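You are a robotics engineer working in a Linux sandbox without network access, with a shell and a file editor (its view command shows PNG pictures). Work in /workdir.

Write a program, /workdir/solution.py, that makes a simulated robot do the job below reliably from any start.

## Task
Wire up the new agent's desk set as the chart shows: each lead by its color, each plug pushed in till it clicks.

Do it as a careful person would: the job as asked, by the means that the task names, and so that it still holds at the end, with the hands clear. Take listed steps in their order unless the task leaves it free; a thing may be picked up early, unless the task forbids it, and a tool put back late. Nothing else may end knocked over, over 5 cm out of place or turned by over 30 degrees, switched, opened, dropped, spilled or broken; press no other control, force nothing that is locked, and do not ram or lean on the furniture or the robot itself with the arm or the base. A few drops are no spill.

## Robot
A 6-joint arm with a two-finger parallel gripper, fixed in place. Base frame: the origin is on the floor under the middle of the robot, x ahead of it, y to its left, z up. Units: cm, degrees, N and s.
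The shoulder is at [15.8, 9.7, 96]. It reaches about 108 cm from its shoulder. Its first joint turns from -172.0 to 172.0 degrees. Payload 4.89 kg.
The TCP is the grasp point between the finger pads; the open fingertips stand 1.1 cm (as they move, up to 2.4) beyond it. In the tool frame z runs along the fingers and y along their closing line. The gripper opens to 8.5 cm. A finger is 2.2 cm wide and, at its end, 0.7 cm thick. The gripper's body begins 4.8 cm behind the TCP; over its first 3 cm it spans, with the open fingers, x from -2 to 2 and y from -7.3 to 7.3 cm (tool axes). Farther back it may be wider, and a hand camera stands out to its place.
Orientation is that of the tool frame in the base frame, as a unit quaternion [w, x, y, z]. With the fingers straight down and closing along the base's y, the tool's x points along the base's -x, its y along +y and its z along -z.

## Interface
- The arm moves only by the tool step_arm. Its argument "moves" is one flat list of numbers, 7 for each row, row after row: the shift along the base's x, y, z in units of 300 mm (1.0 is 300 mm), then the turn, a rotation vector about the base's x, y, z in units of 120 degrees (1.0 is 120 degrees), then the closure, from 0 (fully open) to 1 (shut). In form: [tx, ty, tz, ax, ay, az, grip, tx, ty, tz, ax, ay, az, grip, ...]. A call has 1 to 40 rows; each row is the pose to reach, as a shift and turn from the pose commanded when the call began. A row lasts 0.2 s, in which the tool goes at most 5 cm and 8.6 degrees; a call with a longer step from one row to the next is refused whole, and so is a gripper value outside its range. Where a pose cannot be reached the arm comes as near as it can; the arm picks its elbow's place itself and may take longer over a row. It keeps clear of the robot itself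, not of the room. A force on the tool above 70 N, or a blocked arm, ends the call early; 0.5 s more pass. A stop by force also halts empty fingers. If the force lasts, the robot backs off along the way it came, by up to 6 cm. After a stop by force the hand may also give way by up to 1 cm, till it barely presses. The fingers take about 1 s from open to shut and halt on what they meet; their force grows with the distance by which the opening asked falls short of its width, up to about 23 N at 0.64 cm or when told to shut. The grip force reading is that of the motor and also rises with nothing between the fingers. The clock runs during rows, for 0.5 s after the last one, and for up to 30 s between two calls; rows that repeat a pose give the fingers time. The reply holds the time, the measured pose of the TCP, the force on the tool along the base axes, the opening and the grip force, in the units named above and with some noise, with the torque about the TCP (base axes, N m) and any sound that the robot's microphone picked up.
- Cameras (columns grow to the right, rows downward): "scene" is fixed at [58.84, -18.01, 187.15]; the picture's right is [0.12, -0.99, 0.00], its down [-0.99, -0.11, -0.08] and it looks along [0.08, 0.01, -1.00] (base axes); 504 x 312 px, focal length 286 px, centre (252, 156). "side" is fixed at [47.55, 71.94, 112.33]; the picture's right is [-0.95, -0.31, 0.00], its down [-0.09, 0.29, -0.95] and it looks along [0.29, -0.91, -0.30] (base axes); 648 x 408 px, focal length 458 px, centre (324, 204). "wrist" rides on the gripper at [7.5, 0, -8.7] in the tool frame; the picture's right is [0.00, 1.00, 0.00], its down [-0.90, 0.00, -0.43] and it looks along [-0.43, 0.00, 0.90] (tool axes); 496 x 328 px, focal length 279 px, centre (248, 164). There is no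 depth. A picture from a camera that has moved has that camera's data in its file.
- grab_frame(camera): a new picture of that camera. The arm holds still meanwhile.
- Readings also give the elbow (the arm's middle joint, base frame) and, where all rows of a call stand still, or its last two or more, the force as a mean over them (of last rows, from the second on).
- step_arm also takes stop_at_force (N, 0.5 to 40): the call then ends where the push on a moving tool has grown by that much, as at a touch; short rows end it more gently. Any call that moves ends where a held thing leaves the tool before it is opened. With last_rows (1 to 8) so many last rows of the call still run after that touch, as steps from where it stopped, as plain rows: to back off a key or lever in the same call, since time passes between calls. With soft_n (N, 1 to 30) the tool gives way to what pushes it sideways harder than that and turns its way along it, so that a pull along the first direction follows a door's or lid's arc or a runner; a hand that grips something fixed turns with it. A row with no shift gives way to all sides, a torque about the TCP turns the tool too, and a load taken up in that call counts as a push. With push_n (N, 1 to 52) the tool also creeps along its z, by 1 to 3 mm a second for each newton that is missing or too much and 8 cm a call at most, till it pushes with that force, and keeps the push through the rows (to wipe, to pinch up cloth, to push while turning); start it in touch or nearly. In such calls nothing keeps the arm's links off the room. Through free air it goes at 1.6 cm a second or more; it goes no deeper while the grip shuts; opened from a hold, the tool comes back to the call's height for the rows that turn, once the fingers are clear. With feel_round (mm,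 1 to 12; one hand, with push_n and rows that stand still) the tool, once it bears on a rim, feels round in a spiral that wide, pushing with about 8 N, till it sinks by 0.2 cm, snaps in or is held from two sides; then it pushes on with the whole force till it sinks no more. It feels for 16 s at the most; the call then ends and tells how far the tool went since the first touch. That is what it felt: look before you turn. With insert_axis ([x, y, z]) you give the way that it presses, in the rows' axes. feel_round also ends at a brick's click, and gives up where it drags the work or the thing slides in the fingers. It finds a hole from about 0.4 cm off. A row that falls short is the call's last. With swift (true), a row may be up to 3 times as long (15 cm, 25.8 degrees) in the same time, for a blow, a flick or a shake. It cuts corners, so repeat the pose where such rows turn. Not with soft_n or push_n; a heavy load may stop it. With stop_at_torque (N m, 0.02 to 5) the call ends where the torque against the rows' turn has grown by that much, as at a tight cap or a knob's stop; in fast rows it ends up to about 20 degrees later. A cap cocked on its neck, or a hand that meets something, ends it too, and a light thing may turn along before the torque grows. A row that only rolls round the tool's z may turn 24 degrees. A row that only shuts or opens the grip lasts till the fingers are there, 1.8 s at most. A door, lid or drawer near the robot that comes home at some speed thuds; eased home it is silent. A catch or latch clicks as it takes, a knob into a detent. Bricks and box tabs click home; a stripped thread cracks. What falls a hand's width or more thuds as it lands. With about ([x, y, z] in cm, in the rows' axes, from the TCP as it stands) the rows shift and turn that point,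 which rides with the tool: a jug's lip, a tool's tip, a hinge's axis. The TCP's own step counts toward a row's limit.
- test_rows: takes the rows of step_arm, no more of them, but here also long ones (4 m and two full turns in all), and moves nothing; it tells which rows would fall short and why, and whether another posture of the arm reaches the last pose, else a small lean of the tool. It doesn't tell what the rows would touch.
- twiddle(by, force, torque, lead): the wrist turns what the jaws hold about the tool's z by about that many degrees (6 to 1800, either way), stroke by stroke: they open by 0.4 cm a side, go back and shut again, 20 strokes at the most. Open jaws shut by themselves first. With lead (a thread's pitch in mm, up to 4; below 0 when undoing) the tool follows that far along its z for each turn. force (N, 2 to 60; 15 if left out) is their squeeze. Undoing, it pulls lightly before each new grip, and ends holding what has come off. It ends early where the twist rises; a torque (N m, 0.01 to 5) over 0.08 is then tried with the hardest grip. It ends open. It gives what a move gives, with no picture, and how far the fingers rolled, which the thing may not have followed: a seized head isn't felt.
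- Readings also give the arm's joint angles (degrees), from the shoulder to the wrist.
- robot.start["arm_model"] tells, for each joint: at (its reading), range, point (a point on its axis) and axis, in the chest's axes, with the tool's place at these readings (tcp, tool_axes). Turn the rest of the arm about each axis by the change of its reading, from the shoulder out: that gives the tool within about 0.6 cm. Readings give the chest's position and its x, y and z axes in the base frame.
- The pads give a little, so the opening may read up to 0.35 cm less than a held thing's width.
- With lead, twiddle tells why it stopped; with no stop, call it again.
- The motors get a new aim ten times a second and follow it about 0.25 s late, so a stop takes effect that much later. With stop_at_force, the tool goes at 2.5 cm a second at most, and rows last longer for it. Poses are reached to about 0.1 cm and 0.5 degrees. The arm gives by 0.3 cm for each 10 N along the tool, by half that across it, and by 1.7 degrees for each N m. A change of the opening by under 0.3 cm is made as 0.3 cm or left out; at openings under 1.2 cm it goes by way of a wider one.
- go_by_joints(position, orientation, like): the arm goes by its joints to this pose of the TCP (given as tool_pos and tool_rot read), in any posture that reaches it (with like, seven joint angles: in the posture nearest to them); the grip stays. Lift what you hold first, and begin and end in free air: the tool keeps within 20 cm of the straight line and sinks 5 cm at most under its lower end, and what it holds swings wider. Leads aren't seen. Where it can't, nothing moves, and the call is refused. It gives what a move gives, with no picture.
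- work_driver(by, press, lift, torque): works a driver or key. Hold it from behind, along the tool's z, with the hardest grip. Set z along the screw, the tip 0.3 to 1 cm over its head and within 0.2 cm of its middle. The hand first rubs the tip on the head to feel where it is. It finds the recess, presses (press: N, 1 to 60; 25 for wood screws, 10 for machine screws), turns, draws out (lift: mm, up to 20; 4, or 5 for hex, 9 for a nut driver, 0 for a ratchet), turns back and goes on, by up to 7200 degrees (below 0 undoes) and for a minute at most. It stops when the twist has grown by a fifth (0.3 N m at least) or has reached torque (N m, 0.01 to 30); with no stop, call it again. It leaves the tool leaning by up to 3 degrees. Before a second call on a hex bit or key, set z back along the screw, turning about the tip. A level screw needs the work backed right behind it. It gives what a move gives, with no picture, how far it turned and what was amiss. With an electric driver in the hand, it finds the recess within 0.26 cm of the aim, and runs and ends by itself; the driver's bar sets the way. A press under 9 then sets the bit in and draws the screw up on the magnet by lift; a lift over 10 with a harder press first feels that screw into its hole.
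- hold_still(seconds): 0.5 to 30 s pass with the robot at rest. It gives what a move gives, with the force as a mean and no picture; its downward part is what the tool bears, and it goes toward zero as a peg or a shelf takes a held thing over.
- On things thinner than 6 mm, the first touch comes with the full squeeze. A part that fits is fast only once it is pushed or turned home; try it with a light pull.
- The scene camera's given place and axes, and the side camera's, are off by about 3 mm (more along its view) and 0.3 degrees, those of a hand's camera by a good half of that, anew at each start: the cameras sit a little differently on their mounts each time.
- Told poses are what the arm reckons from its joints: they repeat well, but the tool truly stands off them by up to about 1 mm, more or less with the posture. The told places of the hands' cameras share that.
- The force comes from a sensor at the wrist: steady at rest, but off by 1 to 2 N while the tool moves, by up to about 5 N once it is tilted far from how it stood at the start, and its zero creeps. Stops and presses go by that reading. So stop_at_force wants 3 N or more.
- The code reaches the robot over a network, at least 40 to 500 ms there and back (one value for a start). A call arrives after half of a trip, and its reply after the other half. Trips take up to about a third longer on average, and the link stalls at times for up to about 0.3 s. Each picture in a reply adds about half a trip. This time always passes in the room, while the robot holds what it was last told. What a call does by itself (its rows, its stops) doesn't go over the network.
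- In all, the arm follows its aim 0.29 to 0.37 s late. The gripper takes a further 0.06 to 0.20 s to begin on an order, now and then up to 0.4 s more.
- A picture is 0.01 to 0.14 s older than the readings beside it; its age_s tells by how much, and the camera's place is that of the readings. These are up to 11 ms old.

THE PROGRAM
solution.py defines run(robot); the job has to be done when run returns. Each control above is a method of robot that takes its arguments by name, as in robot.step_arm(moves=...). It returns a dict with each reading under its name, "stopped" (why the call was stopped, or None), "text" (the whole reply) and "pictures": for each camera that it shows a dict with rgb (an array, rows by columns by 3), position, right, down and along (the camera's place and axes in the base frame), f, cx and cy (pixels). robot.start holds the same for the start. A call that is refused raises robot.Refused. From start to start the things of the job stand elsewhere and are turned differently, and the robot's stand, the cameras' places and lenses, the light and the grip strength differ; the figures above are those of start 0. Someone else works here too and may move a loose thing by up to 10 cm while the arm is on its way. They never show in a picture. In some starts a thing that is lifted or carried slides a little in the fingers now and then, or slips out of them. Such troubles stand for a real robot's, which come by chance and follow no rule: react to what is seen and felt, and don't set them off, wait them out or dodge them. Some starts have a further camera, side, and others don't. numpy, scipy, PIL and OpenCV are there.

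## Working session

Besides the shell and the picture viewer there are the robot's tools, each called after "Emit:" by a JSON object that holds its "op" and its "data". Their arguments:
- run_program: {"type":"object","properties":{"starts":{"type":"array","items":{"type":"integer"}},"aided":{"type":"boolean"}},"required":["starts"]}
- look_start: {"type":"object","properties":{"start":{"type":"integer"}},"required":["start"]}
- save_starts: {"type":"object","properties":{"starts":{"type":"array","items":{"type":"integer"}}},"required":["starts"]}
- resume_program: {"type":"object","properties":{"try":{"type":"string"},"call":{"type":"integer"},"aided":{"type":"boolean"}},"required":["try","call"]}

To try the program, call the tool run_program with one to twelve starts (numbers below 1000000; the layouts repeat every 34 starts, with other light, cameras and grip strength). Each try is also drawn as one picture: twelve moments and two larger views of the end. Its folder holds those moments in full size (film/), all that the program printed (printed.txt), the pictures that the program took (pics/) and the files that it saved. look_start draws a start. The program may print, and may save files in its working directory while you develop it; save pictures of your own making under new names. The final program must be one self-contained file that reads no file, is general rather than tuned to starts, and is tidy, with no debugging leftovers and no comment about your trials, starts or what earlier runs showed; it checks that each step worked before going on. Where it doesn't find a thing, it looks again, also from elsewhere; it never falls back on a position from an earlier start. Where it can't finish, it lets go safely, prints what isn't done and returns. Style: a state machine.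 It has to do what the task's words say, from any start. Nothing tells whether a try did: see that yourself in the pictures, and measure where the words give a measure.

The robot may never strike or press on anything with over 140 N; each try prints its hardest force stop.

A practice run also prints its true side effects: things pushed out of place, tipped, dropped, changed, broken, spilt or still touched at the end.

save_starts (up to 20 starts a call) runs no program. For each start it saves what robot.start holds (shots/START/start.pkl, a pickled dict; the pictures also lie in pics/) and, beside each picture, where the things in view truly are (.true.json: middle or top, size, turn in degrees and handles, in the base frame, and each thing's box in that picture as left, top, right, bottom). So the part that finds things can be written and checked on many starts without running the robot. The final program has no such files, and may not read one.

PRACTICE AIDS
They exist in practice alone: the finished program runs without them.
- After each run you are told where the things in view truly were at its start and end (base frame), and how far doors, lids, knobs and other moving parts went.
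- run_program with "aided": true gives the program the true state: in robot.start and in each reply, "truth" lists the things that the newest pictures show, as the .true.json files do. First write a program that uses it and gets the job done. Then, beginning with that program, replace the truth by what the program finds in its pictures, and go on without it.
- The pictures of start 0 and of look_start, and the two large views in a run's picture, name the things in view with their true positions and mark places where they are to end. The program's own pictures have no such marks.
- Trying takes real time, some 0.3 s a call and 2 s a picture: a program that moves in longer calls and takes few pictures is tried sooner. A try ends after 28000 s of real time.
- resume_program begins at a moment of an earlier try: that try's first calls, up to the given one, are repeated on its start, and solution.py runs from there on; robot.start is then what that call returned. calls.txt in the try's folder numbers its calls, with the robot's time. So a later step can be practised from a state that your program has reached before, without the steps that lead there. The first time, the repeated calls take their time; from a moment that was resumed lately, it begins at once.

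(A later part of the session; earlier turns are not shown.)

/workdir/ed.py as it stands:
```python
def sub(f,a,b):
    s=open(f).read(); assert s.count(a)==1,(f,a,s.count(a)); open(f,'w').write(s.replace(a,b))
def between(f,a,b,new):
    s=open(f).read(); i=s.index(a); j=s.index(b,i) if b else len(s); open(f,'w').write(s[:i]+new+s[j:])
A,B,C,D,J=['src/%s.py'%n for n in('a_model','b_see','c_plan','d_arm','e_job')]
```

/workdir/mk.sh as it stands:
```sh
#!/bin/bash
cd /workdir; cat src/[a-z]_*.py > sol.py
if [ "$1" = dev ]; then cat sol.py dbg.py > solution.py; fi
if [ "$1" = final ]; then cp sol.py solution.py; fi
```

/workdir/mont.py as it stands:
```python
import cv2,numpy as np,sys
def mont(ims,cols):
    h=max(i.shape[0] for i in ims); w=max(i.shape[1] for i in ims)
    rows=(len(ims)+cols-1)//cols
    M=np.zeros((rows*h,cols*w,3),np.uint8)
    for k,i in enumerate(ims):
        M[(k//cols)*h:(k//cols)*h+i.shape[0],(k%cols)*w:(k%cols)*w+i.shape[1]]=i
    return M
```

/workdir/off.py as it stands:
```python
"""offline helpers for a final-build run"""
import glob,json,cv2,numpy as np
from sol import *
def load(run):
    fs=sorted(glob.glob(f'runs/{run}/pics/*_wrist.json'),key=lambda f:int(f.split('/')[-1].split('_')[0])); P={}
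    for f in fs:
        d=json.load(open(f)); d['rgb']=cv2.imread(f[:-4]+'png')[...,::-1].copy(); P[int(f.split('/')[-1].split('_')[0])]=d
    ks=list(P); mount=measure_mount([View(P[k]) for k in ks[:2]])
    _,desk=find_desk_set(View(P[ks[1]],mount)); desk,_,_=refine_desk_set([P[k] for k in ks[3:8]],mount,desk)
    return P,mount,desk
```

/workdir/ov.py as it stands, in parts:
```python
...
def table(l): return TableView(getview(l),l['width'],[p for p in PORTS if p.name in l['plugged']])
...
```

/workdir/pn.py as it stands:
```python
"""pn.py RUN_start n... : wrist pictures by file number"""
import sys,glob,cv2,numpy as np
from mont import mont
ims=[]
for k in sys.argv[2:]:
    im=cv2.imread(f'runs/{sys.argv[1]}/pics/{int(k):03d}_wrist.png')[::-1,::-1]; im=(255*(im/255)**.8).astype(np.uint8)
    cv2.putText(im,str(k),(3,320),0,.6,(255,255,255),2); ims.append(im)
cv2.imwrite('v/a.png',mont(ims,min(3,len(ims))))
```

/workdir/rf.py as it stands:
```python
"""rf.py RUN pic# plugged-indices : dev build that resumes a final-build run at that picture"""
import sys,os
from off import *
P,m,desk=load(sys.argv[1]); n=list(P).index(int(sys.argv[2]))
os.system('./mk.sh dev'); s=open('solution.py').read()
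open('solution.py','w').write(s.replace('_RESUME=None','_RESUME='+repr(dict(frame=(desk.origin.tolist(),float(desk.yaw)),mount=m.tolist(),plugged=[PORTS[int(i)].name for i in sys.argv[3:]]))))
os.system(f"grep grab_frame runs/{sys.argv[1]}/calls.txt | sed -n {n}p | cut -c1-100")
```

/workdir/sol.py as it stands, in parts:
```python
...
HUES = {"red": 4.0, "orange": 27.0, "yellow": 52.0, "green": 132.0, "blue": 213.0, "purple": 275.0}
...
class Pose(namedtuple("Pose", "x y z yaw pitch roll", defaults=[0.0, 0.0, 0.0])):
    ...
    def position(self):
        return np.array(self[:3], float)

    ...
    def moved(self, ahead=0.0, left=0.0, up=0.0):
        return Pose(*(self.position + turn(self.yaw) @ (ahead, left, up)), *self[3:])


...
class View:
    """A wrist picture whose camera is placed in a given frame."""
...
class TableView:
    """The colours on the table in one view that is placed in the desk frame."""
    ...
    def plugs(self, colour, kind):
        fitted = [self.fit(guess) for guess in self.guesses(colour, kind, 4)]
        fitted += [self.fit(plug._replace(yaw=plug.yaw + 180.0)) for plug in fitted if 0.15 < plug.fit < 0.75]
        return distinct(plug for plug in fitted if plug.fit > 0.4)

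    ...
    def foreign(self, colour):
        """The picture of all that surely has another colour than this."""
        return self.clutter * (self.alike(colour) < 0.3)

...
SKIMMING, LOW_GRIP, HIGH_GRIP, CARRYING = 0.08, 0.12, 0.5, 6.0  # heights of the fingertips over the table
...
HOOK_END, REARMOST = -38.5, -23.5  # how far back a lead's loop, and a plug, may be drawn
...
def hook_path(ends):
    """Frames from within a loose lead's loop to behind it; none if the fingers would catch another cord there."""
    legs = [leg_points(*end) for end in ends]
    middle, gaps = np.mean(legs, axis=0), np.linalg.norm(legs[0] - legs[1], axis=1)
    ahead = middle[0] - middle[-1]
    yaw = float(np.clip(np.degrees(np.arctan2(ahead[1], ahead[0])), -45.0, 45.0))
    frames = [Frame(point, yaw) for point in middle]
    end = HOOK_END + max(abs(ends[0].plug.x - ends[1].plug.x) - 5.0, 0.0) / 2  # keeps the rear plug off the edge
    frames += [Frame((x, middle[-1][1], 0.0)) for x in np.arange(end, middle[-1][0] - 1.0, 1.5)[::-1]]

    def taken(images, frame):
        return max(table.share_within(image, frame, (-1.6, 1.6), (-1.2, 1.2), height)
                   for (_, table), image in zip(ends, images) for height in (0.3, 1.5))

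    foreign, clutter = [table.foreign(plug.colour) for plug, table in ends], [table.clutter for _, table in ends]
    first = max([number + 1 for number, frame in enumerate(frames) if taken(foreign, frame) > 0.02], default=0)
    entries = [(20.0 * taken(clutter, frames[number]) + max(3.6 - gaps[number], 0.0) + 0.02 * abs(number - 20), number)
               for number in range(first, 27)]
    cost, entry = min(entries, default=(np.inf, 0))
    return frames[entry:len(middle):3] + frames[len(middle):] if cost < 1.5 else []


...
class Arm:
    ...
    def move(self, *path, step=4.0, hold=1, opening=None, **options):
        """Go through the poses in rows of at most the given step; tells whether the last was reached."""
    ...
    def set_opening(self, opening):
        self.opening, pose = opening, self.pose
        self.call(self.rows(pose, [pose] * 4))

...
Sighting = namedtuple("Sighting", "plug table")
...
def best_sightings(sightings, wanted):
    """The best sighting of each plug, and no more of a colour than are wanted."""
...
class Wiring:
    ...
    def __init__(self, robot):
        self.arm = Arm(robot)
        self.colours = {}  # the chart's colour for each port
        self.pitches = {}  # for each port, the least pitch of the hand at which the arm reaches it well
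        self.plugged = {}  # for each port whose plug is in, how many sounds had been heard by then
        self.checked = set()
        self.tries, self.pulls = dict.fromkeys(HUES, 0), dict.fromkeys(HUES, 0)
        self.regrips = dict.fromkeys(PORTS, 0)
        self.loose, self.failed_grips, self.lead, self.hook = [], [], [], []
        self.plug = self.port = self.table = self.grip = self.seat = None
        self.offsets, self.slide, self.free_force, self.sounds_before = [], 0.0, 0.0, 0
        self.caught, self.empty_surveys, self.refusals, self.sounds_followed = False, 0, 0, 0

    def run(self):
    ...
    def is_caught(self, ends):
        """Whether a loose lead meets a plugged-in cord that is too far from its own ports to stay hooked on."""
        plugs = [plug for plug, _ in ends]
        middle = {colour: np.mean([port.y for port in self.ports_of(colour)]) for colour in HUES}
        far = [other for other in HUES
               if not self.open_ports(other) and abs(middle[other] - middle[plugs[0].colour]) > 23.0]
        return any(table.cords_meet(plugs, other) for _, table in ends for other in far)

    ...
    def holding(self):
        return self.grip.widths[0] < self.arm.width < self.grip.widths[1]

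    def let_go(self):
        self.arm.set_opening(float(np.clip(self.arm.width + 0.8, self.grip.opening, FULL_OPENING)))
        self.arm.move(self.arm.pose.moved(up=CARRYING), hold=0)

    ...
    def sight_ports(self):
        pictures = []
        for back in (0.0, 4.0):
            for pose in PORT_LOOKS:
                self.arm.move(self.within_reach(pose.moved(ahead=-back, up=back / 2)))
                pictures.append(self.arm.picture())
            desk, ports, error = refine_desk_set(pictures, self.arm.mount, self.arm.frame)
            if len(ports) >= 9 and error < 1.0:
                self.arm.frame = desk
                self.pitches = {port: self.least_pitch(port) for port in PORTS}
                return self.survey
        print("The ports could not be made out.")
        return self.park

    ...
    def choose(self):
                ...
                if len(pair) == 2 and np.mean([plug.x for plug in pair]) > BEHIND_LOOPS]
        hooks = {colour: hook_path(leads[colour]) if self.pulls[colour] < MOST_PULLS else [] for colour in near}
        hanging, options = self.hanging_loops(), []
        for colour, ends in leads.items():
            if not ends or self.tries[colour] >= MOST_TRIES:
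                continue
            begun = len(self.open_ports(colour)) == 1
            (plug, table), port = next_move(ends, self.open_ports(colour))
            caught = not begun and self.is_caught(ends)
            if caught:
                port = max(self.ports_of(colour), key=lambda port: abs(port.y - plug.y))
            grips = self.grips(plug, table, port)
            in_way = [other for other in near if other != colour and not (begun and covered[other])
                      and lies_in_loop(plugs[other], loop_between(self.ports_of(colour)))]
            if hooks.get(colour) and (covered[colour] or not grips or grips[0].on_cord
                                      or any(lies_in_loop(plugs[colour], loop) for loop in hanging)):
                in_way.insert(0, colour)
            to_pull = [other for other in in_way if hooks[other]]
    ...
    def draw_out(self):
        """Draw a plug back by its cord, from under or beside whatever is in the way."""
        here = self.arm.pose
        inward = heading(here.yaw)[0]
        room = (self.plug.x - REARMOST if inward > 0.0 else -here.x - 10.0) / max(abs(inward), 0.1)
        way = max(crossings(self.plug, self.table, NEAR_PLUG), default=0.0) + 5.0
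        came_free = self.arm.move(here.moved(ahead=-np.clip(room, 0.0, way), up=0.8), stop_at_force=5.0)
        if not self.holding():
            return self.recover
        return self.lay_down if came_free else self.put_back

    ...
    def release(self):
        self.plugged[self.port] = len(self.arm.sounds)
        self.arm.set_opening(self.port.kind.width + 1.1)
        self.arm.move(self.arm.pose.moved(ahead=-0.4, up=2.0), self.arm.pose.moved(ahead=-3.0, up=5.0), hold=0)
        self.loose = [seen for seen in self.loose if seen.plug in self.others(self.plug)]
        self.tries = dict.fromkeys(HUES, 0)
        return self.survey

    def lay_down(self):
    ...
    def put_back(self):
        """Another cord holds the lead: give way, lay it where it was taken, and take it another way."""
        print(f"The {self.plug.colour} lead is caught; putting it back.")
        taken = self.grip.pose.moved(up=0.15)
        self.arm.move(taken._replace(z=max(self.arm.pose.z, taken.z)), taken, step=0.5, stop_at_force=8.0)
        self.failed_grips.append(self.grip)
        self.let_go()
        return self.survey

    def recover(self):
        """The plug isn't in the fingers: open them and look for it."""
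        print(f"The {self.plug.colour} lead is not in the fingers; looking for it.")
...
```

```bash
cd /workdir; uniq -c runs/053_start352899/printed.txt | head -30 | cut -c1-100; ls runs/053_start352899/pics | grep -c wrist.png; ls runs/053_start352899/pics | grep wrist.png | sort -n | head -130 | cut -d_ -f1 | tr '\n' ' '
```

```text
      1 The grip on the orange lead did not hold; trying anew.
      3 The blue lead is caught; putting it back.
      1 The grip on the blue lead did not hold; trying anew.
      5 The blue lead is caught; putting it back.
      1 The grip on the blue lead did not hold; trying anew.
      2 The blue lead is caught; putting it back.
      1 The grip on the blue lead did not hold; trying anew.
      1 The blue lead is caught; putting it back.
      1 The plug in the computer USB 1 port is not surely home; pressing it again.
      1 The grip on the blue lead did not hold; trying anew.
      2 The blue lead is caught; putting it back.
      2 The grip on the blue lead did not hold; trying anew.
      1 The blue lead is caught; putting it back.
      1 The grip on the blue lead did not hold; trying anew.
      2 The blue lead is caught; putting it back.
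      3 The grip on the blue lead did not hold; trying anew.
      1 The blue lead is caught; putting it back.
      1 The grip on the blue lead did not hold; trying anew.
      1 The plug in the computer USB 1 port is not surely home; pressing it again.
      3 The blue lead is caught; putting it back.
      1 The grip on the blue lead did not hold; trying anew.
      3 The blue lead is caught; putting it back.
      1 The grip on the blue lead did not hold; trying anew.
      1 The blue lead is caught; putting it back.
      1 The grip on the blue lead did not hold; trying anew.
      2 The blue lead is caught; putting it back.
      1 The grip on the blue lead did not hold; trying anew.
      1 The blue lead is caught; putting it back.
      1 The plug in the computer USB 1 port is not surely home; pressing it again.
      3 The blue lead is caught; putting it back.
1083
000 002 005 008 012 016 019 023 039 043 046 059 063 067 079 083 087 091 094 107 120 123 127 131 134 146 157 160 164 167 171 183 193 196 199 203 206 217 229 233 244 247 250 253 264 274 277 281 284 295 305 308 312 315 326 337 340 343 347 357 360 363 367 384 387 390 393 404 413 416 419 422 433 442 445 449 459 469 479 482 485 488 492 495 498 501 504 507 510 513 528 531 534 537 540 543 546 549 552 555 558 562 576 579 582 585 588 591 594 598 601 604 607 610 624 627 630 634 637 640 643 646 649 652 655 658 670 673 677 680 
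```

View /workdir/runs/053_start352899/film.png

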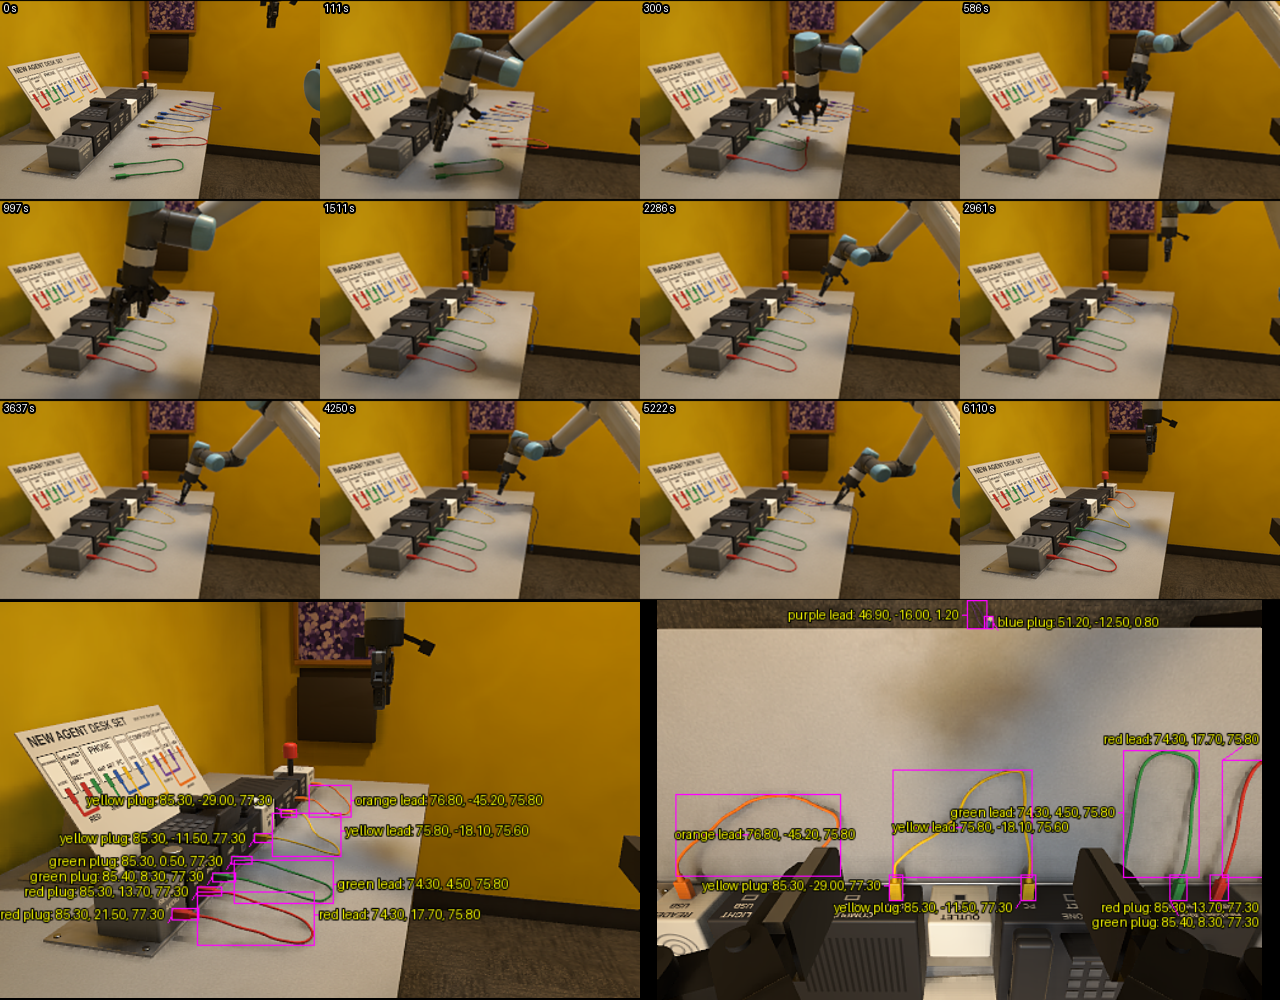

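```bash
cd /workdir && python pn.py 053_start352899 067 079 083 244 274 305 337 340 357
```

```text
(no output)
```

View /workdir/v/a.png

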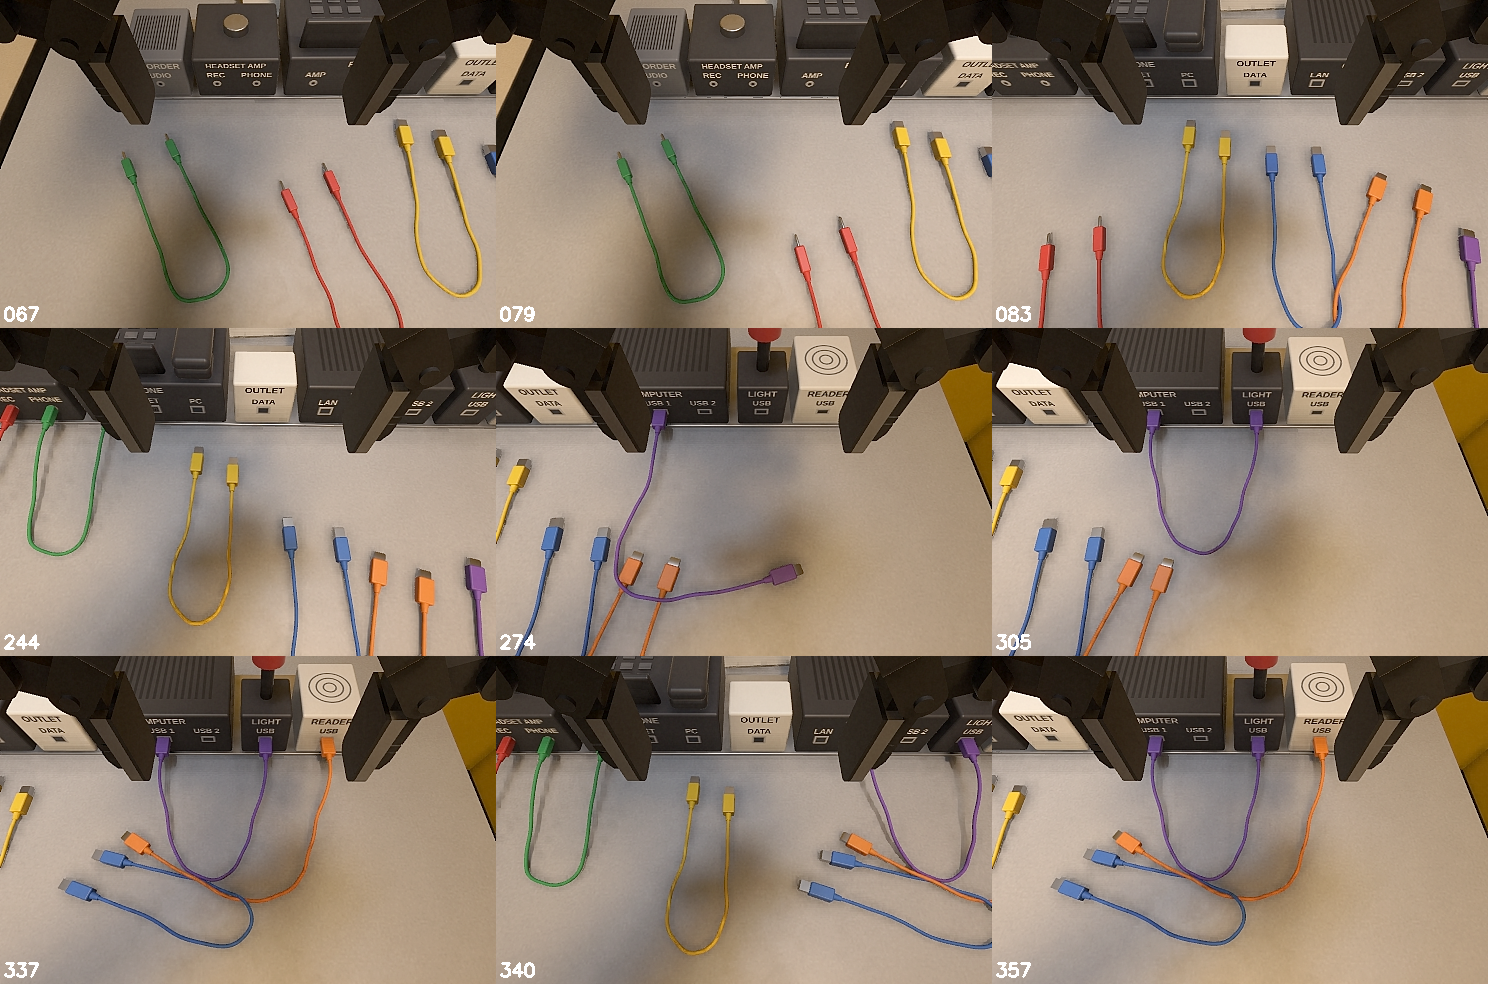

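```bash
cd /workdir && python pn.py 053_start352899 384 413 445 479 528 576 624 670 $(ls runs/053_start352899/pics | grep wrist.png | sort -n | sed -n 200p | cut -d_ -f1)
```

```text
(no output)
```

View /workdir/v/a.png

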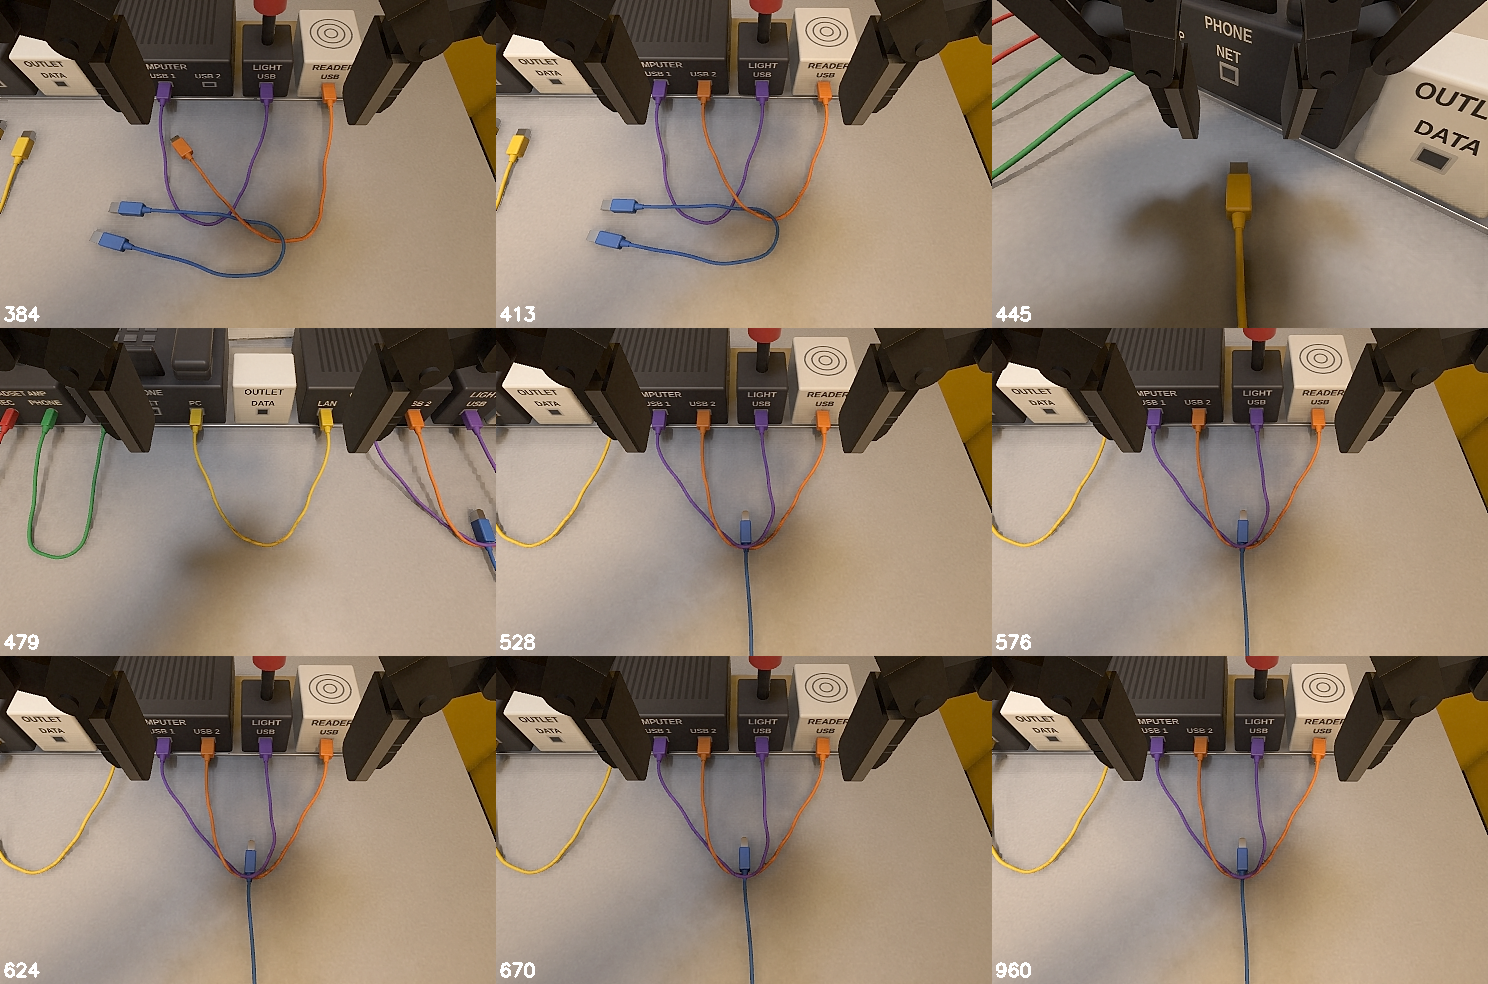

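```bash
cd /workdir && python pn.py 053_start352899 416 442 459 469 482 485; cat > /tmp/c.py <<'EOF'
import sys
from off import *
P,m,desk=load('053_start352899')
for k in P:
    if 410<k<530:
        v=View(P[k],m,desk); print(k,np.round(v.position,1))
EOF
PYTHONPATH=. python /tmp/c.py; awk '$2>=690 && $2<=790' runs/053_start352899/calls.txt | grep -v test_rows | cut -c1-60 | tr '\n' ';'
```

```text
382 690.6 s step_arm;383 692.6 s step_arm;384 694.8 s step_arm;385 705.9 s step_arm;386 706.3 s grab_frame;387 708.1 s step_arm;388 711.4 s step_arm;389 714.5 s step_arm;390 715.6 s step_arm;391 718.2 s step_arm;392 719.6 s step_arm;394 722.5 s step_arm;395 722.9 s grab_frame;397 726.7 s step_arm;398 727.1 s grab_frame;400 730.1 s step_arm;401 730.4 s grab_frame;402 732.3 s step_arm;405 734.4 s step_arm;406 736.4 s step_arm;407 739.0 s step_arm;408 741.2 s step_arm;409 743.2 s step_arm;410 750.4 s step_arm;411 750.8 s grab_frame;412 752.5 s step_arm;413 755.9 s step_arm;414 758.9 s step_arm;415 760.1 s step_arm;416 762.6 s step_arm;417 764.0 s step_arm;419 766.8 s step_arm;420 767.2 s grab_frame;422 771.1 s step_arm;423 774.1 s step_arm;424 776.6 s step_arm;425 777.7 s step_arm;426 788.1 s step_arm;427 789.7 s step_arm;Traceback (most recent call last):
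  File "/tmp/c.py", line 2, in <module>
    from off import *
  File "/workdir/off.py", line 2, in <module>
    import glob,json,cv2,numpy as np
ModuleNotFoundError: No module named 'cv2'
```

View /workdir/v/a.png

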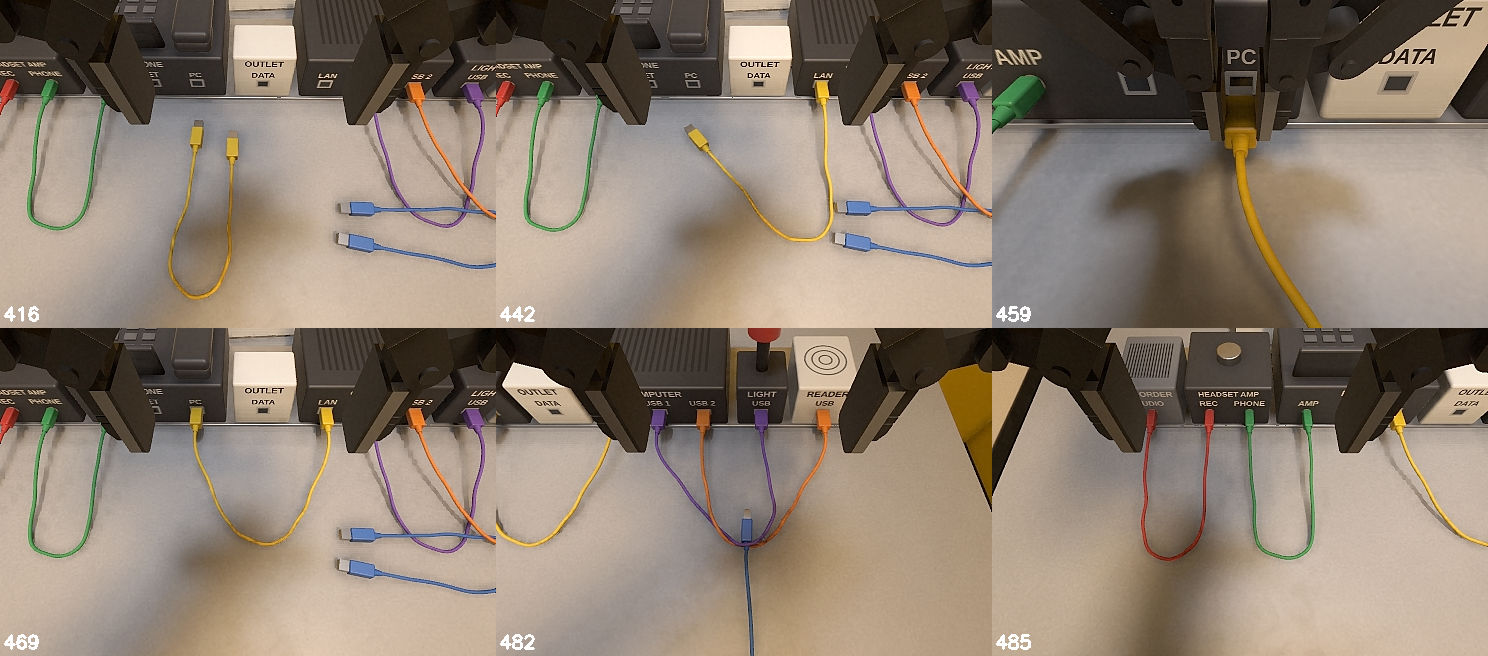

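```bash
cd /workdir && cat off.py; cat > c1.py <<'EOF'
import sys
from off import *
P,m,desk=load('053_start107012')
out=[]
for k in P:
    v=View(P[k],m,desk); p=v.position
    if p[2]<20 and (abs(p[1]-15)<1 or abs(p[1])<1): print(k,np.round(p,1),end='; ')
EOF
python c1.py
```

```text
"""offline helpers for a final-build run"""
import glob,json,cv2,numpy as np
from sol import *
def load(run):
    fs=sorted(glob.glob(f'runs/{run}/pics/*_wrist.json'),key=lambda f:int(f.split('/')[-1].split('_')[0])); P={}
    for f in fs:
        d=json.load(open(f)); d['rgb']=cv2.imread(f[:-4]+'png')[...,::-1].copy(); P[int(f.split('/')[-1].split('_')[0])]=d
    ks=list(P); mount=measure_mount([View(P[k]) for k in ks[:2]])
    _,desk=find_desk_set(View(P[ks[1]],mount)); desk,_,_=refine_desk_set([P[k] for k in ks[3:8]],mount,desk)
    return P,mount,desk
506 [-21.7  15.6  15.3]; 800 [-14.3  14.9  11.4]; 816 [-24.9  15.8  15.2]; 826 [-14.3  -0.   11.6]; 834 [-12.7  -0.1  15. ]; 849 [-12.7  14.9  15. ]; 
```

```bash
cd /workdir && ls runs/053_start107012/pics | grep wrist.png | sort -n | cut -d_ -f1 | awk '$1>480' | tr '\n' ' '; python pn.py 053_start107012 800 826 834 849
```

```text
482 485 488 491 494 497 500 503 506 517 526 529 533 536 539 542 552 569 572 575 578 582 585 588 591 594 597 607 611 614 617 620 623 634 643 646 649 652 669 672 675 678 688 698 701 704 707 723 727 730 742 745 748 761 764 767 784 787 790 800 810 813 816 826 834 836 838 840 842 845 847 849 851 853 855 865 867 
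```

View /workdir/v/a.png

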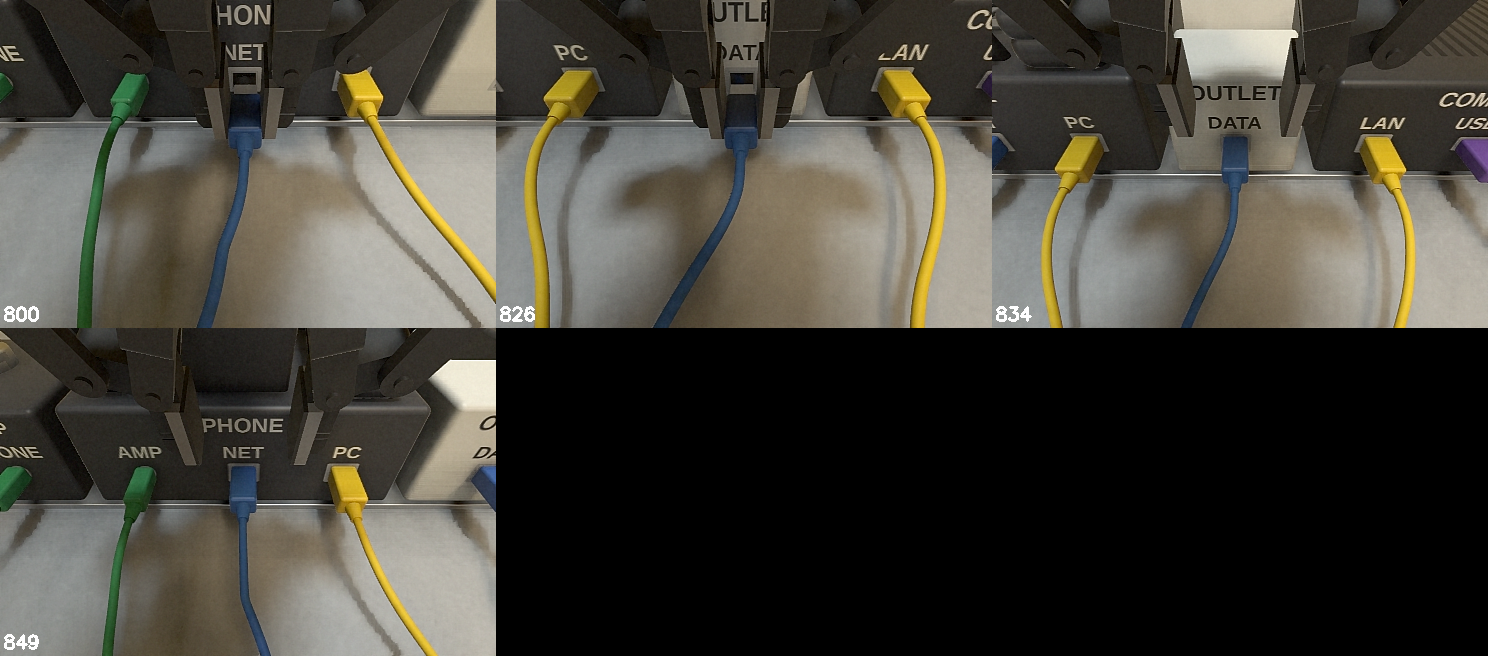

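```bash
cd /workdir && cat > c1.py <<'EOF'
import cv2,numpy as np
ims=[]
for k,box in ((413,(130,150,300,280)),(482,(200,160,300,240)),(510,(170,120,330,250)),(513,(170,120,330,250))):
    im=cv2.imread(f'runs/053_start352899/pics/{k:03d}_wrist.png')[::-1,::-1]; im=(255*(im/255)**.7).astype(np.uint8)
    if k>500: ims.append(cv2.resize(im,(640,480)))
    else: ims.append(cv2.resize(im[box[1]:box[3],box[0]:box[2]],(640,480),interpolation=cv2.INTER_CUBIC))
cv2.imwrite('v/a.png',np.vstack([np.hstack(ims[:2]),np.hstack(ims[2:])]))
EOF
python c1.py; cat src/d_arm.py
```

```text
# ---------------------------------------------------------------- the arm

Sound = namedtuple("Sound", "word y")


class Arm:
    """The robot's arm and wrist camera, worked in a given frame."""

    def __init__(self, robot):
        self.robot, self.frame, self.reading = robot, Frame(), robot.start
        self.mount, self.opening, self.sounds = np.zeros(3), FULL_OPENING, []

    @property
    def pose(self):
        w, x, y, z = self.reading["tool_rot"]
        axes = self.frame.axes.T @ Rotation.from_quat([x, y, z, w]).as_matrix()
        return Pose.of(self.frame.from_base(self.reading["tool_pos"]), axes)

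    @property
    def width(self):
        return float(self.reading["grip_width"])

    @property
    def force(self):
        return np.array(self.reading.get("mean force", self.reading["force"]), float) @ self.frame.axes

    def rows(self, start, poses):
        rows = []
        for pose in poses:
            shift = self.frame.axes @ (pose.position - start.position)
            twist = self.frame.axes @ Rotation.from_matrix(pose.axes @ start.axes.T).as_rotvec(degrees=True)
            rows += [*(shift / 30.0), *(twist / 120.0), 1.0 - self.opening / FULL_OPENING]
        return [float(value) for value in rows]

    def note(self, reply):
        """Keep what the microphone picked up, with the place along the desk at which the hand was."""
        self.sounds += [Sound(word, self.pose.y) for word in str(reply.get("heard") or "").replace(",", " ").split()]
        return reply

    def call(self, rows, **options):
        """One call of step_arm; tells whether it ran to its end."""
        self.reading = self.note(self.robot.step_arm(moves=rows, **options))
        return not self.reading["stopped"]

    def rest(self):
        """Stand still for a moment, for a steady reading of the force."""
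        self.call(self.rows(self.pose, [self.pose] * 2))

    def move(self, *path, step=4.0, hold=1, opening=None, **options):
        """Go through the poses in rows of at most the given step; tells whether the last was reached."""
        self.opening = self.opening if opening is None else opening
        poses, last = [], self.pose
        for goal in path:
            change = np.subtract(goal, last)
            count = int(max(np.linalg.norm(change[:3]) / step, np.linalg.norm(change[3:]) / 7.0)) + 1
            poses += [Pose(*(np.add(last, change * k / count))) for k in range(1, count + 1)]
            last = goal
        while poses:
            part, poses = poses[:22], poses[22:]
            if not self.call(self.rows(self.pose, part + part[-1:] * (0 if poses else hold)), **options):
                return False
        return True

    def set_opening(self, opening):
        self.opening, pose = opening, self.pose
        self.call(self.rows(pose, [pose] * 4))

    def reaches(self, pose):
        return "would fall short" not in self.robot.test_rows(moves=self.rows(self.pose, [pose]))

    def picture(self):
        return self.note(self.robot.grab_frame(camera="wrist"))["pictures"]["wrist"]

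    def view(self):
        return View(self.picture(), self.mount, self.frame)
```

View /workdir/v/a.png

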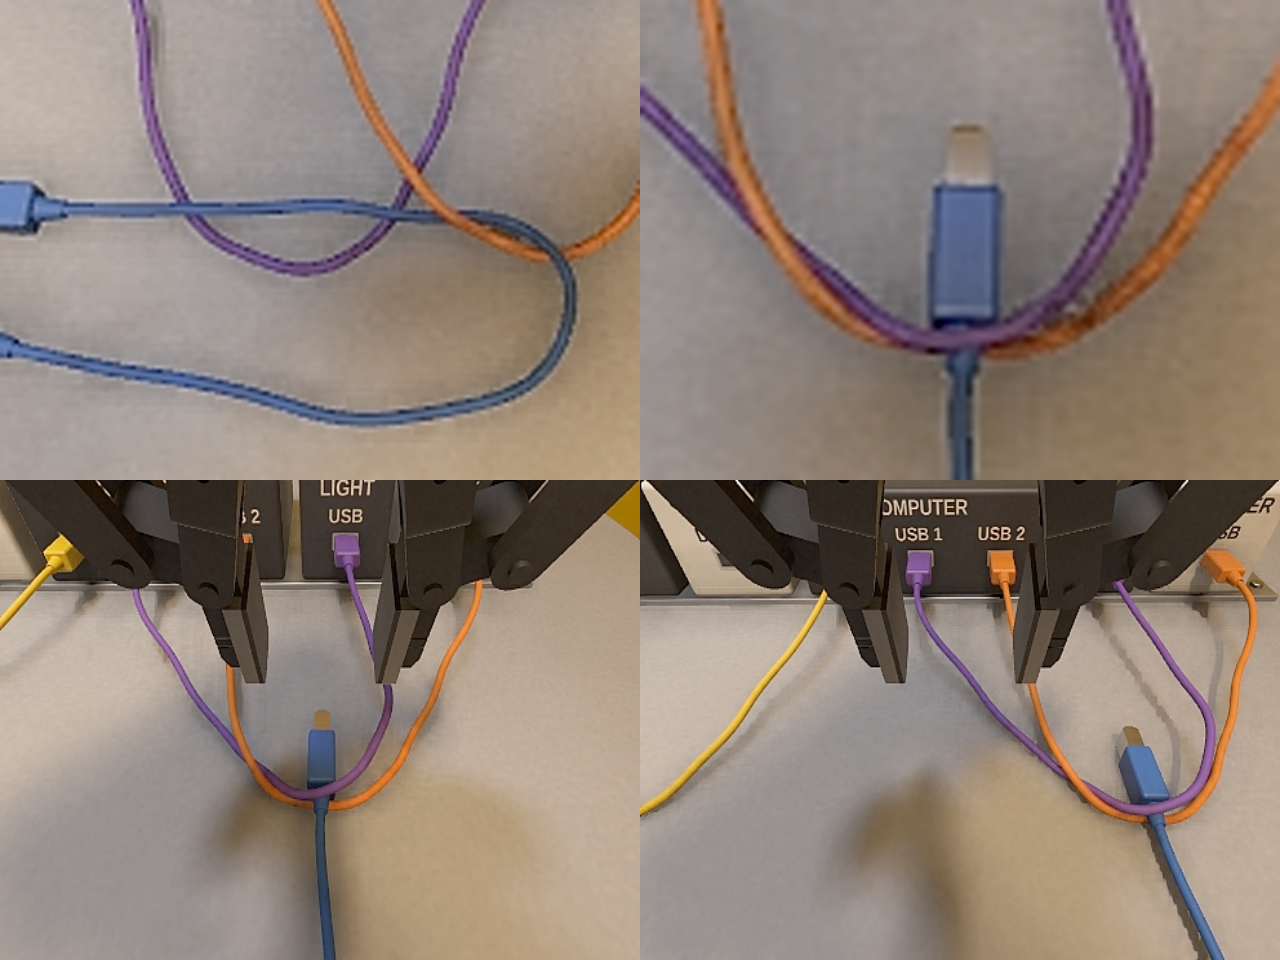

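```bash
cd /workdir && cp sol.py /tmp/sol_old.py && cat > /tmp/e.py <<'EOF'
from ed import *
sub(C,'''    foreign, clutter = [table.foreign(plug.colour) for plug, table in ends], [table.clutter for _, table in ends]
    first = max([number + 1 for number, frame in enumerate(frames) if taken(foreign, frame) > 0.02], default=0)
''','''    foreign, clutter = [table.foreign(plug.colour) for plug, table in ends], [table.clutter for _, table in ends]
    unsafe = [taken(foreign, frame) > 0.02
              or frame.origin[0] > REARMOST - 2.0 and taken([table.shown for _, table in ends], frame) < 0.7
              for frame in frames]
    first = max(np.flatnonzero(unsafe) + 1, default=0)
''')
sub(C,'''none if the fingers would catch another cord there."""''','''none if the fingers might catch another cord there."""''')
sub(J,'''            caught = not begun and self.is_caught(ends)
''','''            caught = not begun and (len(ends) < 2 or colour in self.snagged or self.is_caught(ends))
''')
sub(J,'''        self.checked = set()
''','''        self.checked, self.snagged = set(), set()  # ports that were looked at; colours that another cord has held back
''')
sub(J,'''        came_free = self.arm.move(here.moved(ahead=-np.clip(room, 0.0, way), up=0.8), stop_at_force=5.0)
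        if not self.holding():
''','''        drawn = here.moved(ahead=-np.clip(room, 0.0, way), up=0.8)
        came_free = self.arm.move(drawn, stop_at_force=5.0)
        if not came_free and self.holding():  # cords that close on a pulled plug part when the upper one is lifted
            self.arm.move(here.moved(up=0.8), hold=0, stop_at_force=5.0)
            top = here._replace(x=min(here.x + 6.0, -12.0), z=here.z + 24.0)
            came_free = self.arm.move(top, drawn._replace(z=top.z), drawn.moved(up=CARRYING), stop_at_force=4.0)
        if not self.holding():
''')
sub(J,'''        self.failed_grips.append(self.grip)
        self.let_go()
        return self.survey

    def recover''','''        self.failed_grips.append(self.grip)
        self.snagged.add(self.plug.colour)
        self.let_go()
        return self.survey

    def recover''')
sub(J,'''        self.plugged[self.port] = len(self.arm.sounds)
        self.arm.set_opening(self.port.kind.width + 1.1)''','''        self.plugged[self.port] = len(self.arm.sounds)
        if len(self.plugged) > self.most_plugged:  # with headway, the stubborn leads get another chance
            self.most_plugged, self.tries = len(self.plugged), dict.fromkeys(HUES, 0)
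        self.arm.set_opening(self.port.kind.width + 1.1)''')
sub(J,'''        self.tries = dict.fromkeys(HUES, 0)
        return self.survey
''','''        return self.survey
''')
sub(J,'''        self.caught, self.empty_surveys, self.refusals, self.sounds_followed = False, 0, 0, 0
''','''        self.caught, self.empty_surveys, self.refusals, self.sounds_followed, self.most_plugged = False, 0, 0, 0, 0
''')
EOF
python /tmp/e.py && ./mk.sh && awk 'length>120' sol.py; cat > t24.py <<'EOF'
import pickle,sys,glob,numpy as np
from multiprocessing import Pool
sys.path.insert(0,'/tmp')
import sol as N, sol_old as O
from off import load
KIND=dict(red='AUDIO',green='AUDIO',blue='NETWORK',yellow='NETWORK',purple='USB',orange='USB')
def job(f):
    run=f.split('/')[1]
    P,m,desk=load(run); out=[]
    ks=[k for k in P if abs(N.View(P[k],m,desk).position[2]-29)<4][1:]
    ks=[k for k in ks if k>list(P)[7]][:3]
    S=[]
    for k in ks:
        t=N.TableView(N.View(P[k],m,desk),8.5,{})
        S+=[N.Sighting(p,t) for c in N.HUES for p in t.plugs(c,getattr(N,KIND[c]))]
    L=N.best_sightings(S,dict.fromkeys(N.HUES,2))
    for c in N.HUES:
        e=[s for s in L if s.plug.colour==c]
        if len(e)==2: out.append((run,c,len(O.hook_path(e)),len(N.hook_path(e))))
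    return out
fs=sorted(glob.glob('runs/04[12]_*/calls.txt')+glob.glob('runs/053_*[0-8]/calls.txt'))
with Pool(2) as P: R=[x for o in P.map(job,fs) for x in o]
print(len(R),sum(r[2]>0 for r in R),[r for r in R if r[2]!=r[3]])
P,m,desk=load('053_start352899'); t=N.TableView(N.View(P[469],m,desk),8.5,{p:0 for p in N.PORTS if p.name not in('phone NET','outlet DATA')})
e=[N.Sighting(p,t) for p in t.plugs('blue',N.NETWORK)]; print(len(e),len(O.hook_path(e)),len(N.hook_path(e)))
EOF
time python t24.py
```

```text
184 162 [('041_start316391', 'blue', 16, 0)]
2 15 0
real	2m35.029s
user	4m10.837s
sys	0m4.326s
```

```bash
cd /workdir && python rf.py 053_start352899 469 0 1 2 3 5 7 8 9 10 11
```

```text
420 767.2 s grab_frame
```

Emit:
{"op": "resume_program", "data": {"try": "053_start352899", "call": 419}}

```text
start 352899: the program ran to its end; ended at 1297 s after 363 calls; force stops 0; side effects: ds blue plug a on the floor; ds blue plug b on the floor; picture: runs/054_start352899/film.png
truly, at the start (base frame, cm): red lead middle [61.4, -1.7, 74.3]; red plug middle [70.8, 4.6, 74.5], turned -70.0 degrees; red plug middle [73.2, -0.9, 74.5], turned -75.0 degrees; green lead middle [66.6, 17.1, 74.3]; green plug middle [75.1, 24.9, 74.5], turned -63.0 degrees; green plug middle [77.9, 19.6, 74.5], turned -62.0 degrees; blue lead middle [64.4, -25.7, 74.5]; blue plug middle [75.6, -22.5, 74.6], turned -90.0 degrees; blue plug middle [75.5, -28.5, 74.6], turned -89.0 degrees; yellow lead middle [67.7, -13.3, 74.3]; yellow plug middle [79.6, -11.6, 74.6], turned -92.0 degrees; yellow plug middle [77.9, -16.5, 74.6], turned -91.0 degrees; purple lead middle [57.1, -45.3, 74.3]; purple plug middle [68.5, -45.5, 74.5], turned -107.0 degrees; purple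 plug middle [66.7, -51.3, 74.5], turned -107.0 degrees; orange lead middle [61.5, -33.2, 74.4]
truly, at the end (base frame, cm): red lead middle [74.3, 17.7, 75.8]; red plug middle [85.3, 21.5, 77.3], turned -90.0 degrees; red plug middle [85.3, 13.7, 77.3], turned -90.0 degrees; green lead middle [74.3, 4.3, 75.8]; green plug middle [85.4, 8.3, 77.3], turned -90.0 degrees; green plug middle [85.3, 0.5, 77.3], turned -90.0 degrees; blue lead middle [38.1, -43.1, 0.8]; blue plug middle [51.4, -41.6, 0.8], turned -90.0 degrees; blue plug middle [43.3, -41.4, 0.6], turned -21.0 degrees; yellow lead middle [75.0, -20.3, 75.7]; yellow plug middle [85.3, -11.5, 77.3], turned -90.0 degrees; yellow plug middle [85.3, -29.0, 77.3], turned -90.0 degrees; purple lead middle [74.9, -43.7, 76.1]; purple plug middle [85.1, -35.0, 77.3], turned -90.0 degrees; purple plug middle [85.1, -48.8, 77.3], turned -90.0 degrees; orange lead middle [75.1, -47.4, 76.0]
                                                                                                                                                                                                                                                                                                                                                                                                                                                                                                                                                                                                                                                                                                                                                                                                                                                                                                                                                                                                                                                                                                                                                                                                                                                                                                                                                                                                                                                                                               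                                                                                                                                                                                                                                                                                                                                                                                                                                                                                                                                                                                                                                                                                                                                                                                                                                                                                                                                                                  
SUMMARY t=1297 plugged 10 {'make_room': 1, 'inspect': 2, 'grasp': 2, 'draw_out': 2, 'regrip': 3, 'lay_down': 1, 'put_back': 1} []
```

```bash
cd /workdir && grep -v "^ *$" runs/054_start352899/printed.txt | grep -v "rear y\|TILT" | cut -c1-170 | head -48
```

```text
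782 #3 survey [0.7s] blu(-20.8 -10.8 78 f0.86) blu(-16.7 -11.6 87 f0.83)
782 #3 choose [0.1s] blu(-20.8 -10.8 78 f0.86) -> phone NET then make_room
      call (-20.15 -24.49 2.35) F (0.00 -0.90 0.80) w 0.0 4.0 stopped in row 8: the force on the tool changed by as much as was aske 
806 #3 make_room [0.0s] blu(-20.8 -10.8 78 f0.86) blu(-16.7 -11.6 87 f0.83) end (-38.03 -27.29) survey
845 #13 survey [2.3s] blu(-16.2 -25.8 -4 f0.79)
845 #13 choose [0.1s] blu(-16.2 -25.8 -4 f0.79) -> phone NET then inspect
856 #15 inspect [0.1s] blu(-16.1 -25.9 -6 f0.79) -> phone NET grip (-20.19 -25.54 2.60 -1.00 6.00) cord=True open 1.6 cost 4.4
      call (-20.20 -25.59 2.42) F (-0.10 -0.30 1.70) w 1.56 4.0 stopped in row 8: the force on the tool changed by as much as was aske 
      fingers 0.0 at z 0.02 -> z 0.02 w 0.27 F (-0.16 -0.62 0.69)
866 #15 grasp [0.0s] tipz 0.02 w 0.27 
      call (-21.45 -25.56 2.81) F (2.20 -0.70 0.70) w 0.27 5.0 stopped in row 1: the force on the tool changed by as much as was aske 
      call (-16.44 -25.63 17.86) F (1.30 0.00 -1.90) w 0.27 4.0 stopped in row 5: the force on the tool changed by as much as was aske 
876 #15 draw_out [0.0s] 
The blue lead is caught; putting it back.
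890 #15 put_back [0.0s] 
925 #25 survey [2.5s] blu(-16.4 -25.6 1 f0.88)
925 #25 choose [0.1s] blu(-16.4 -25.6 1 f0.88) -> phone NET then inspect
940 #28 inspect [0.1s] blu(-16.8 -25.6 1 f0.85) -> phone NET grip (-22.00 -25.61 2.60 1.38 6.00) cord=True open 1.6 cost 4.6
      call (-21.99 -25.65 2.44) F (0.10 -0.40 1.10) w 1.56 4.0 stopped in row 8: the force on the tool changed by as much as was aske 
      fingers 0.0 at z 0.01 -> z 0.01 w 0.24 F (0.17 -0.73 0.47)
950 #28 grasp [0.0s] tipz 0.01 w 0.24 
      call (-24.21 -25.66 2.86) F (-0.80 -0.90 0.90) w 0.24 5.0 stopped in row 2: the force on the tool changed by as much as was aske 
976 #28 draw_out [0.0s] 
990 #28 lay_down [0.5s] 
1024 #38 survey [1.3s] 
1024 #38 choose [0.0s] blu(-16.8 -25.6 1 f0.85) -> phone NET then survey
1061 #48 survey [1.3s] 
1061 #48 choose [0.0s] blu(-16.8 -25.6 1 f0.85) -> phone NET then survey
1098 #58 survey [1.4s] 
1098 #58 choose [0.0s] blu(-16.8 -25.6 1 f0.85) -> phone NET then check_ports
1117 #65 check_ports [1.2s] 
The plug in the computer USB 1 port is not surely home; pressing it again.
      call (-3.01 -14.48 9.09) F (0.06 -0.58 0.94) w 3.72 None  
      call (-2.50 -14.52 5.10) F (-0.20 -0.80 1.00) w 3.72 5.0  
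      call (-2.50 -14.50 5.11) F (0.11 -0.05 1.27) w 1.72 None  
      fingers 0.0 at z 2.46 -> z 2.46 w 1.72 F (0.11 -0.05 1.27)
1124 #65 regrip [0.0s] 
      call (-2.39 -14.55 5.13) F (-9.13 0.58 3.78) w 1.72 19.0  
      call (-2.37 -14.56 5.15) F (-22.05 3.83 5.42) w 1.72 15.068440453354567  
      call (-2.39 -14.55 5.12) F (-6.40 1.79 2.80) w 1.72 None  
1130 #65 press_home [0.0s] 
1134 #65 release [0.0s] 
1168 #75 survey [1.4s] 
1168 #75 choose [0.0s] pur(-1.5 -14.5 0 f0.00) -> computer USB 1 then check_ports
1177 #78 check_ports [0.5s] 
The plug in the light USB port is not surely home; pressing it again.
      call (-3.01 -28.33 9.08) F (0.09 -0.40 0.44) w 3.67 None  
      call (-2.49 -28.24 5.03) F (-0.20 -0.50 1.00) w 3.67 5.0  
```

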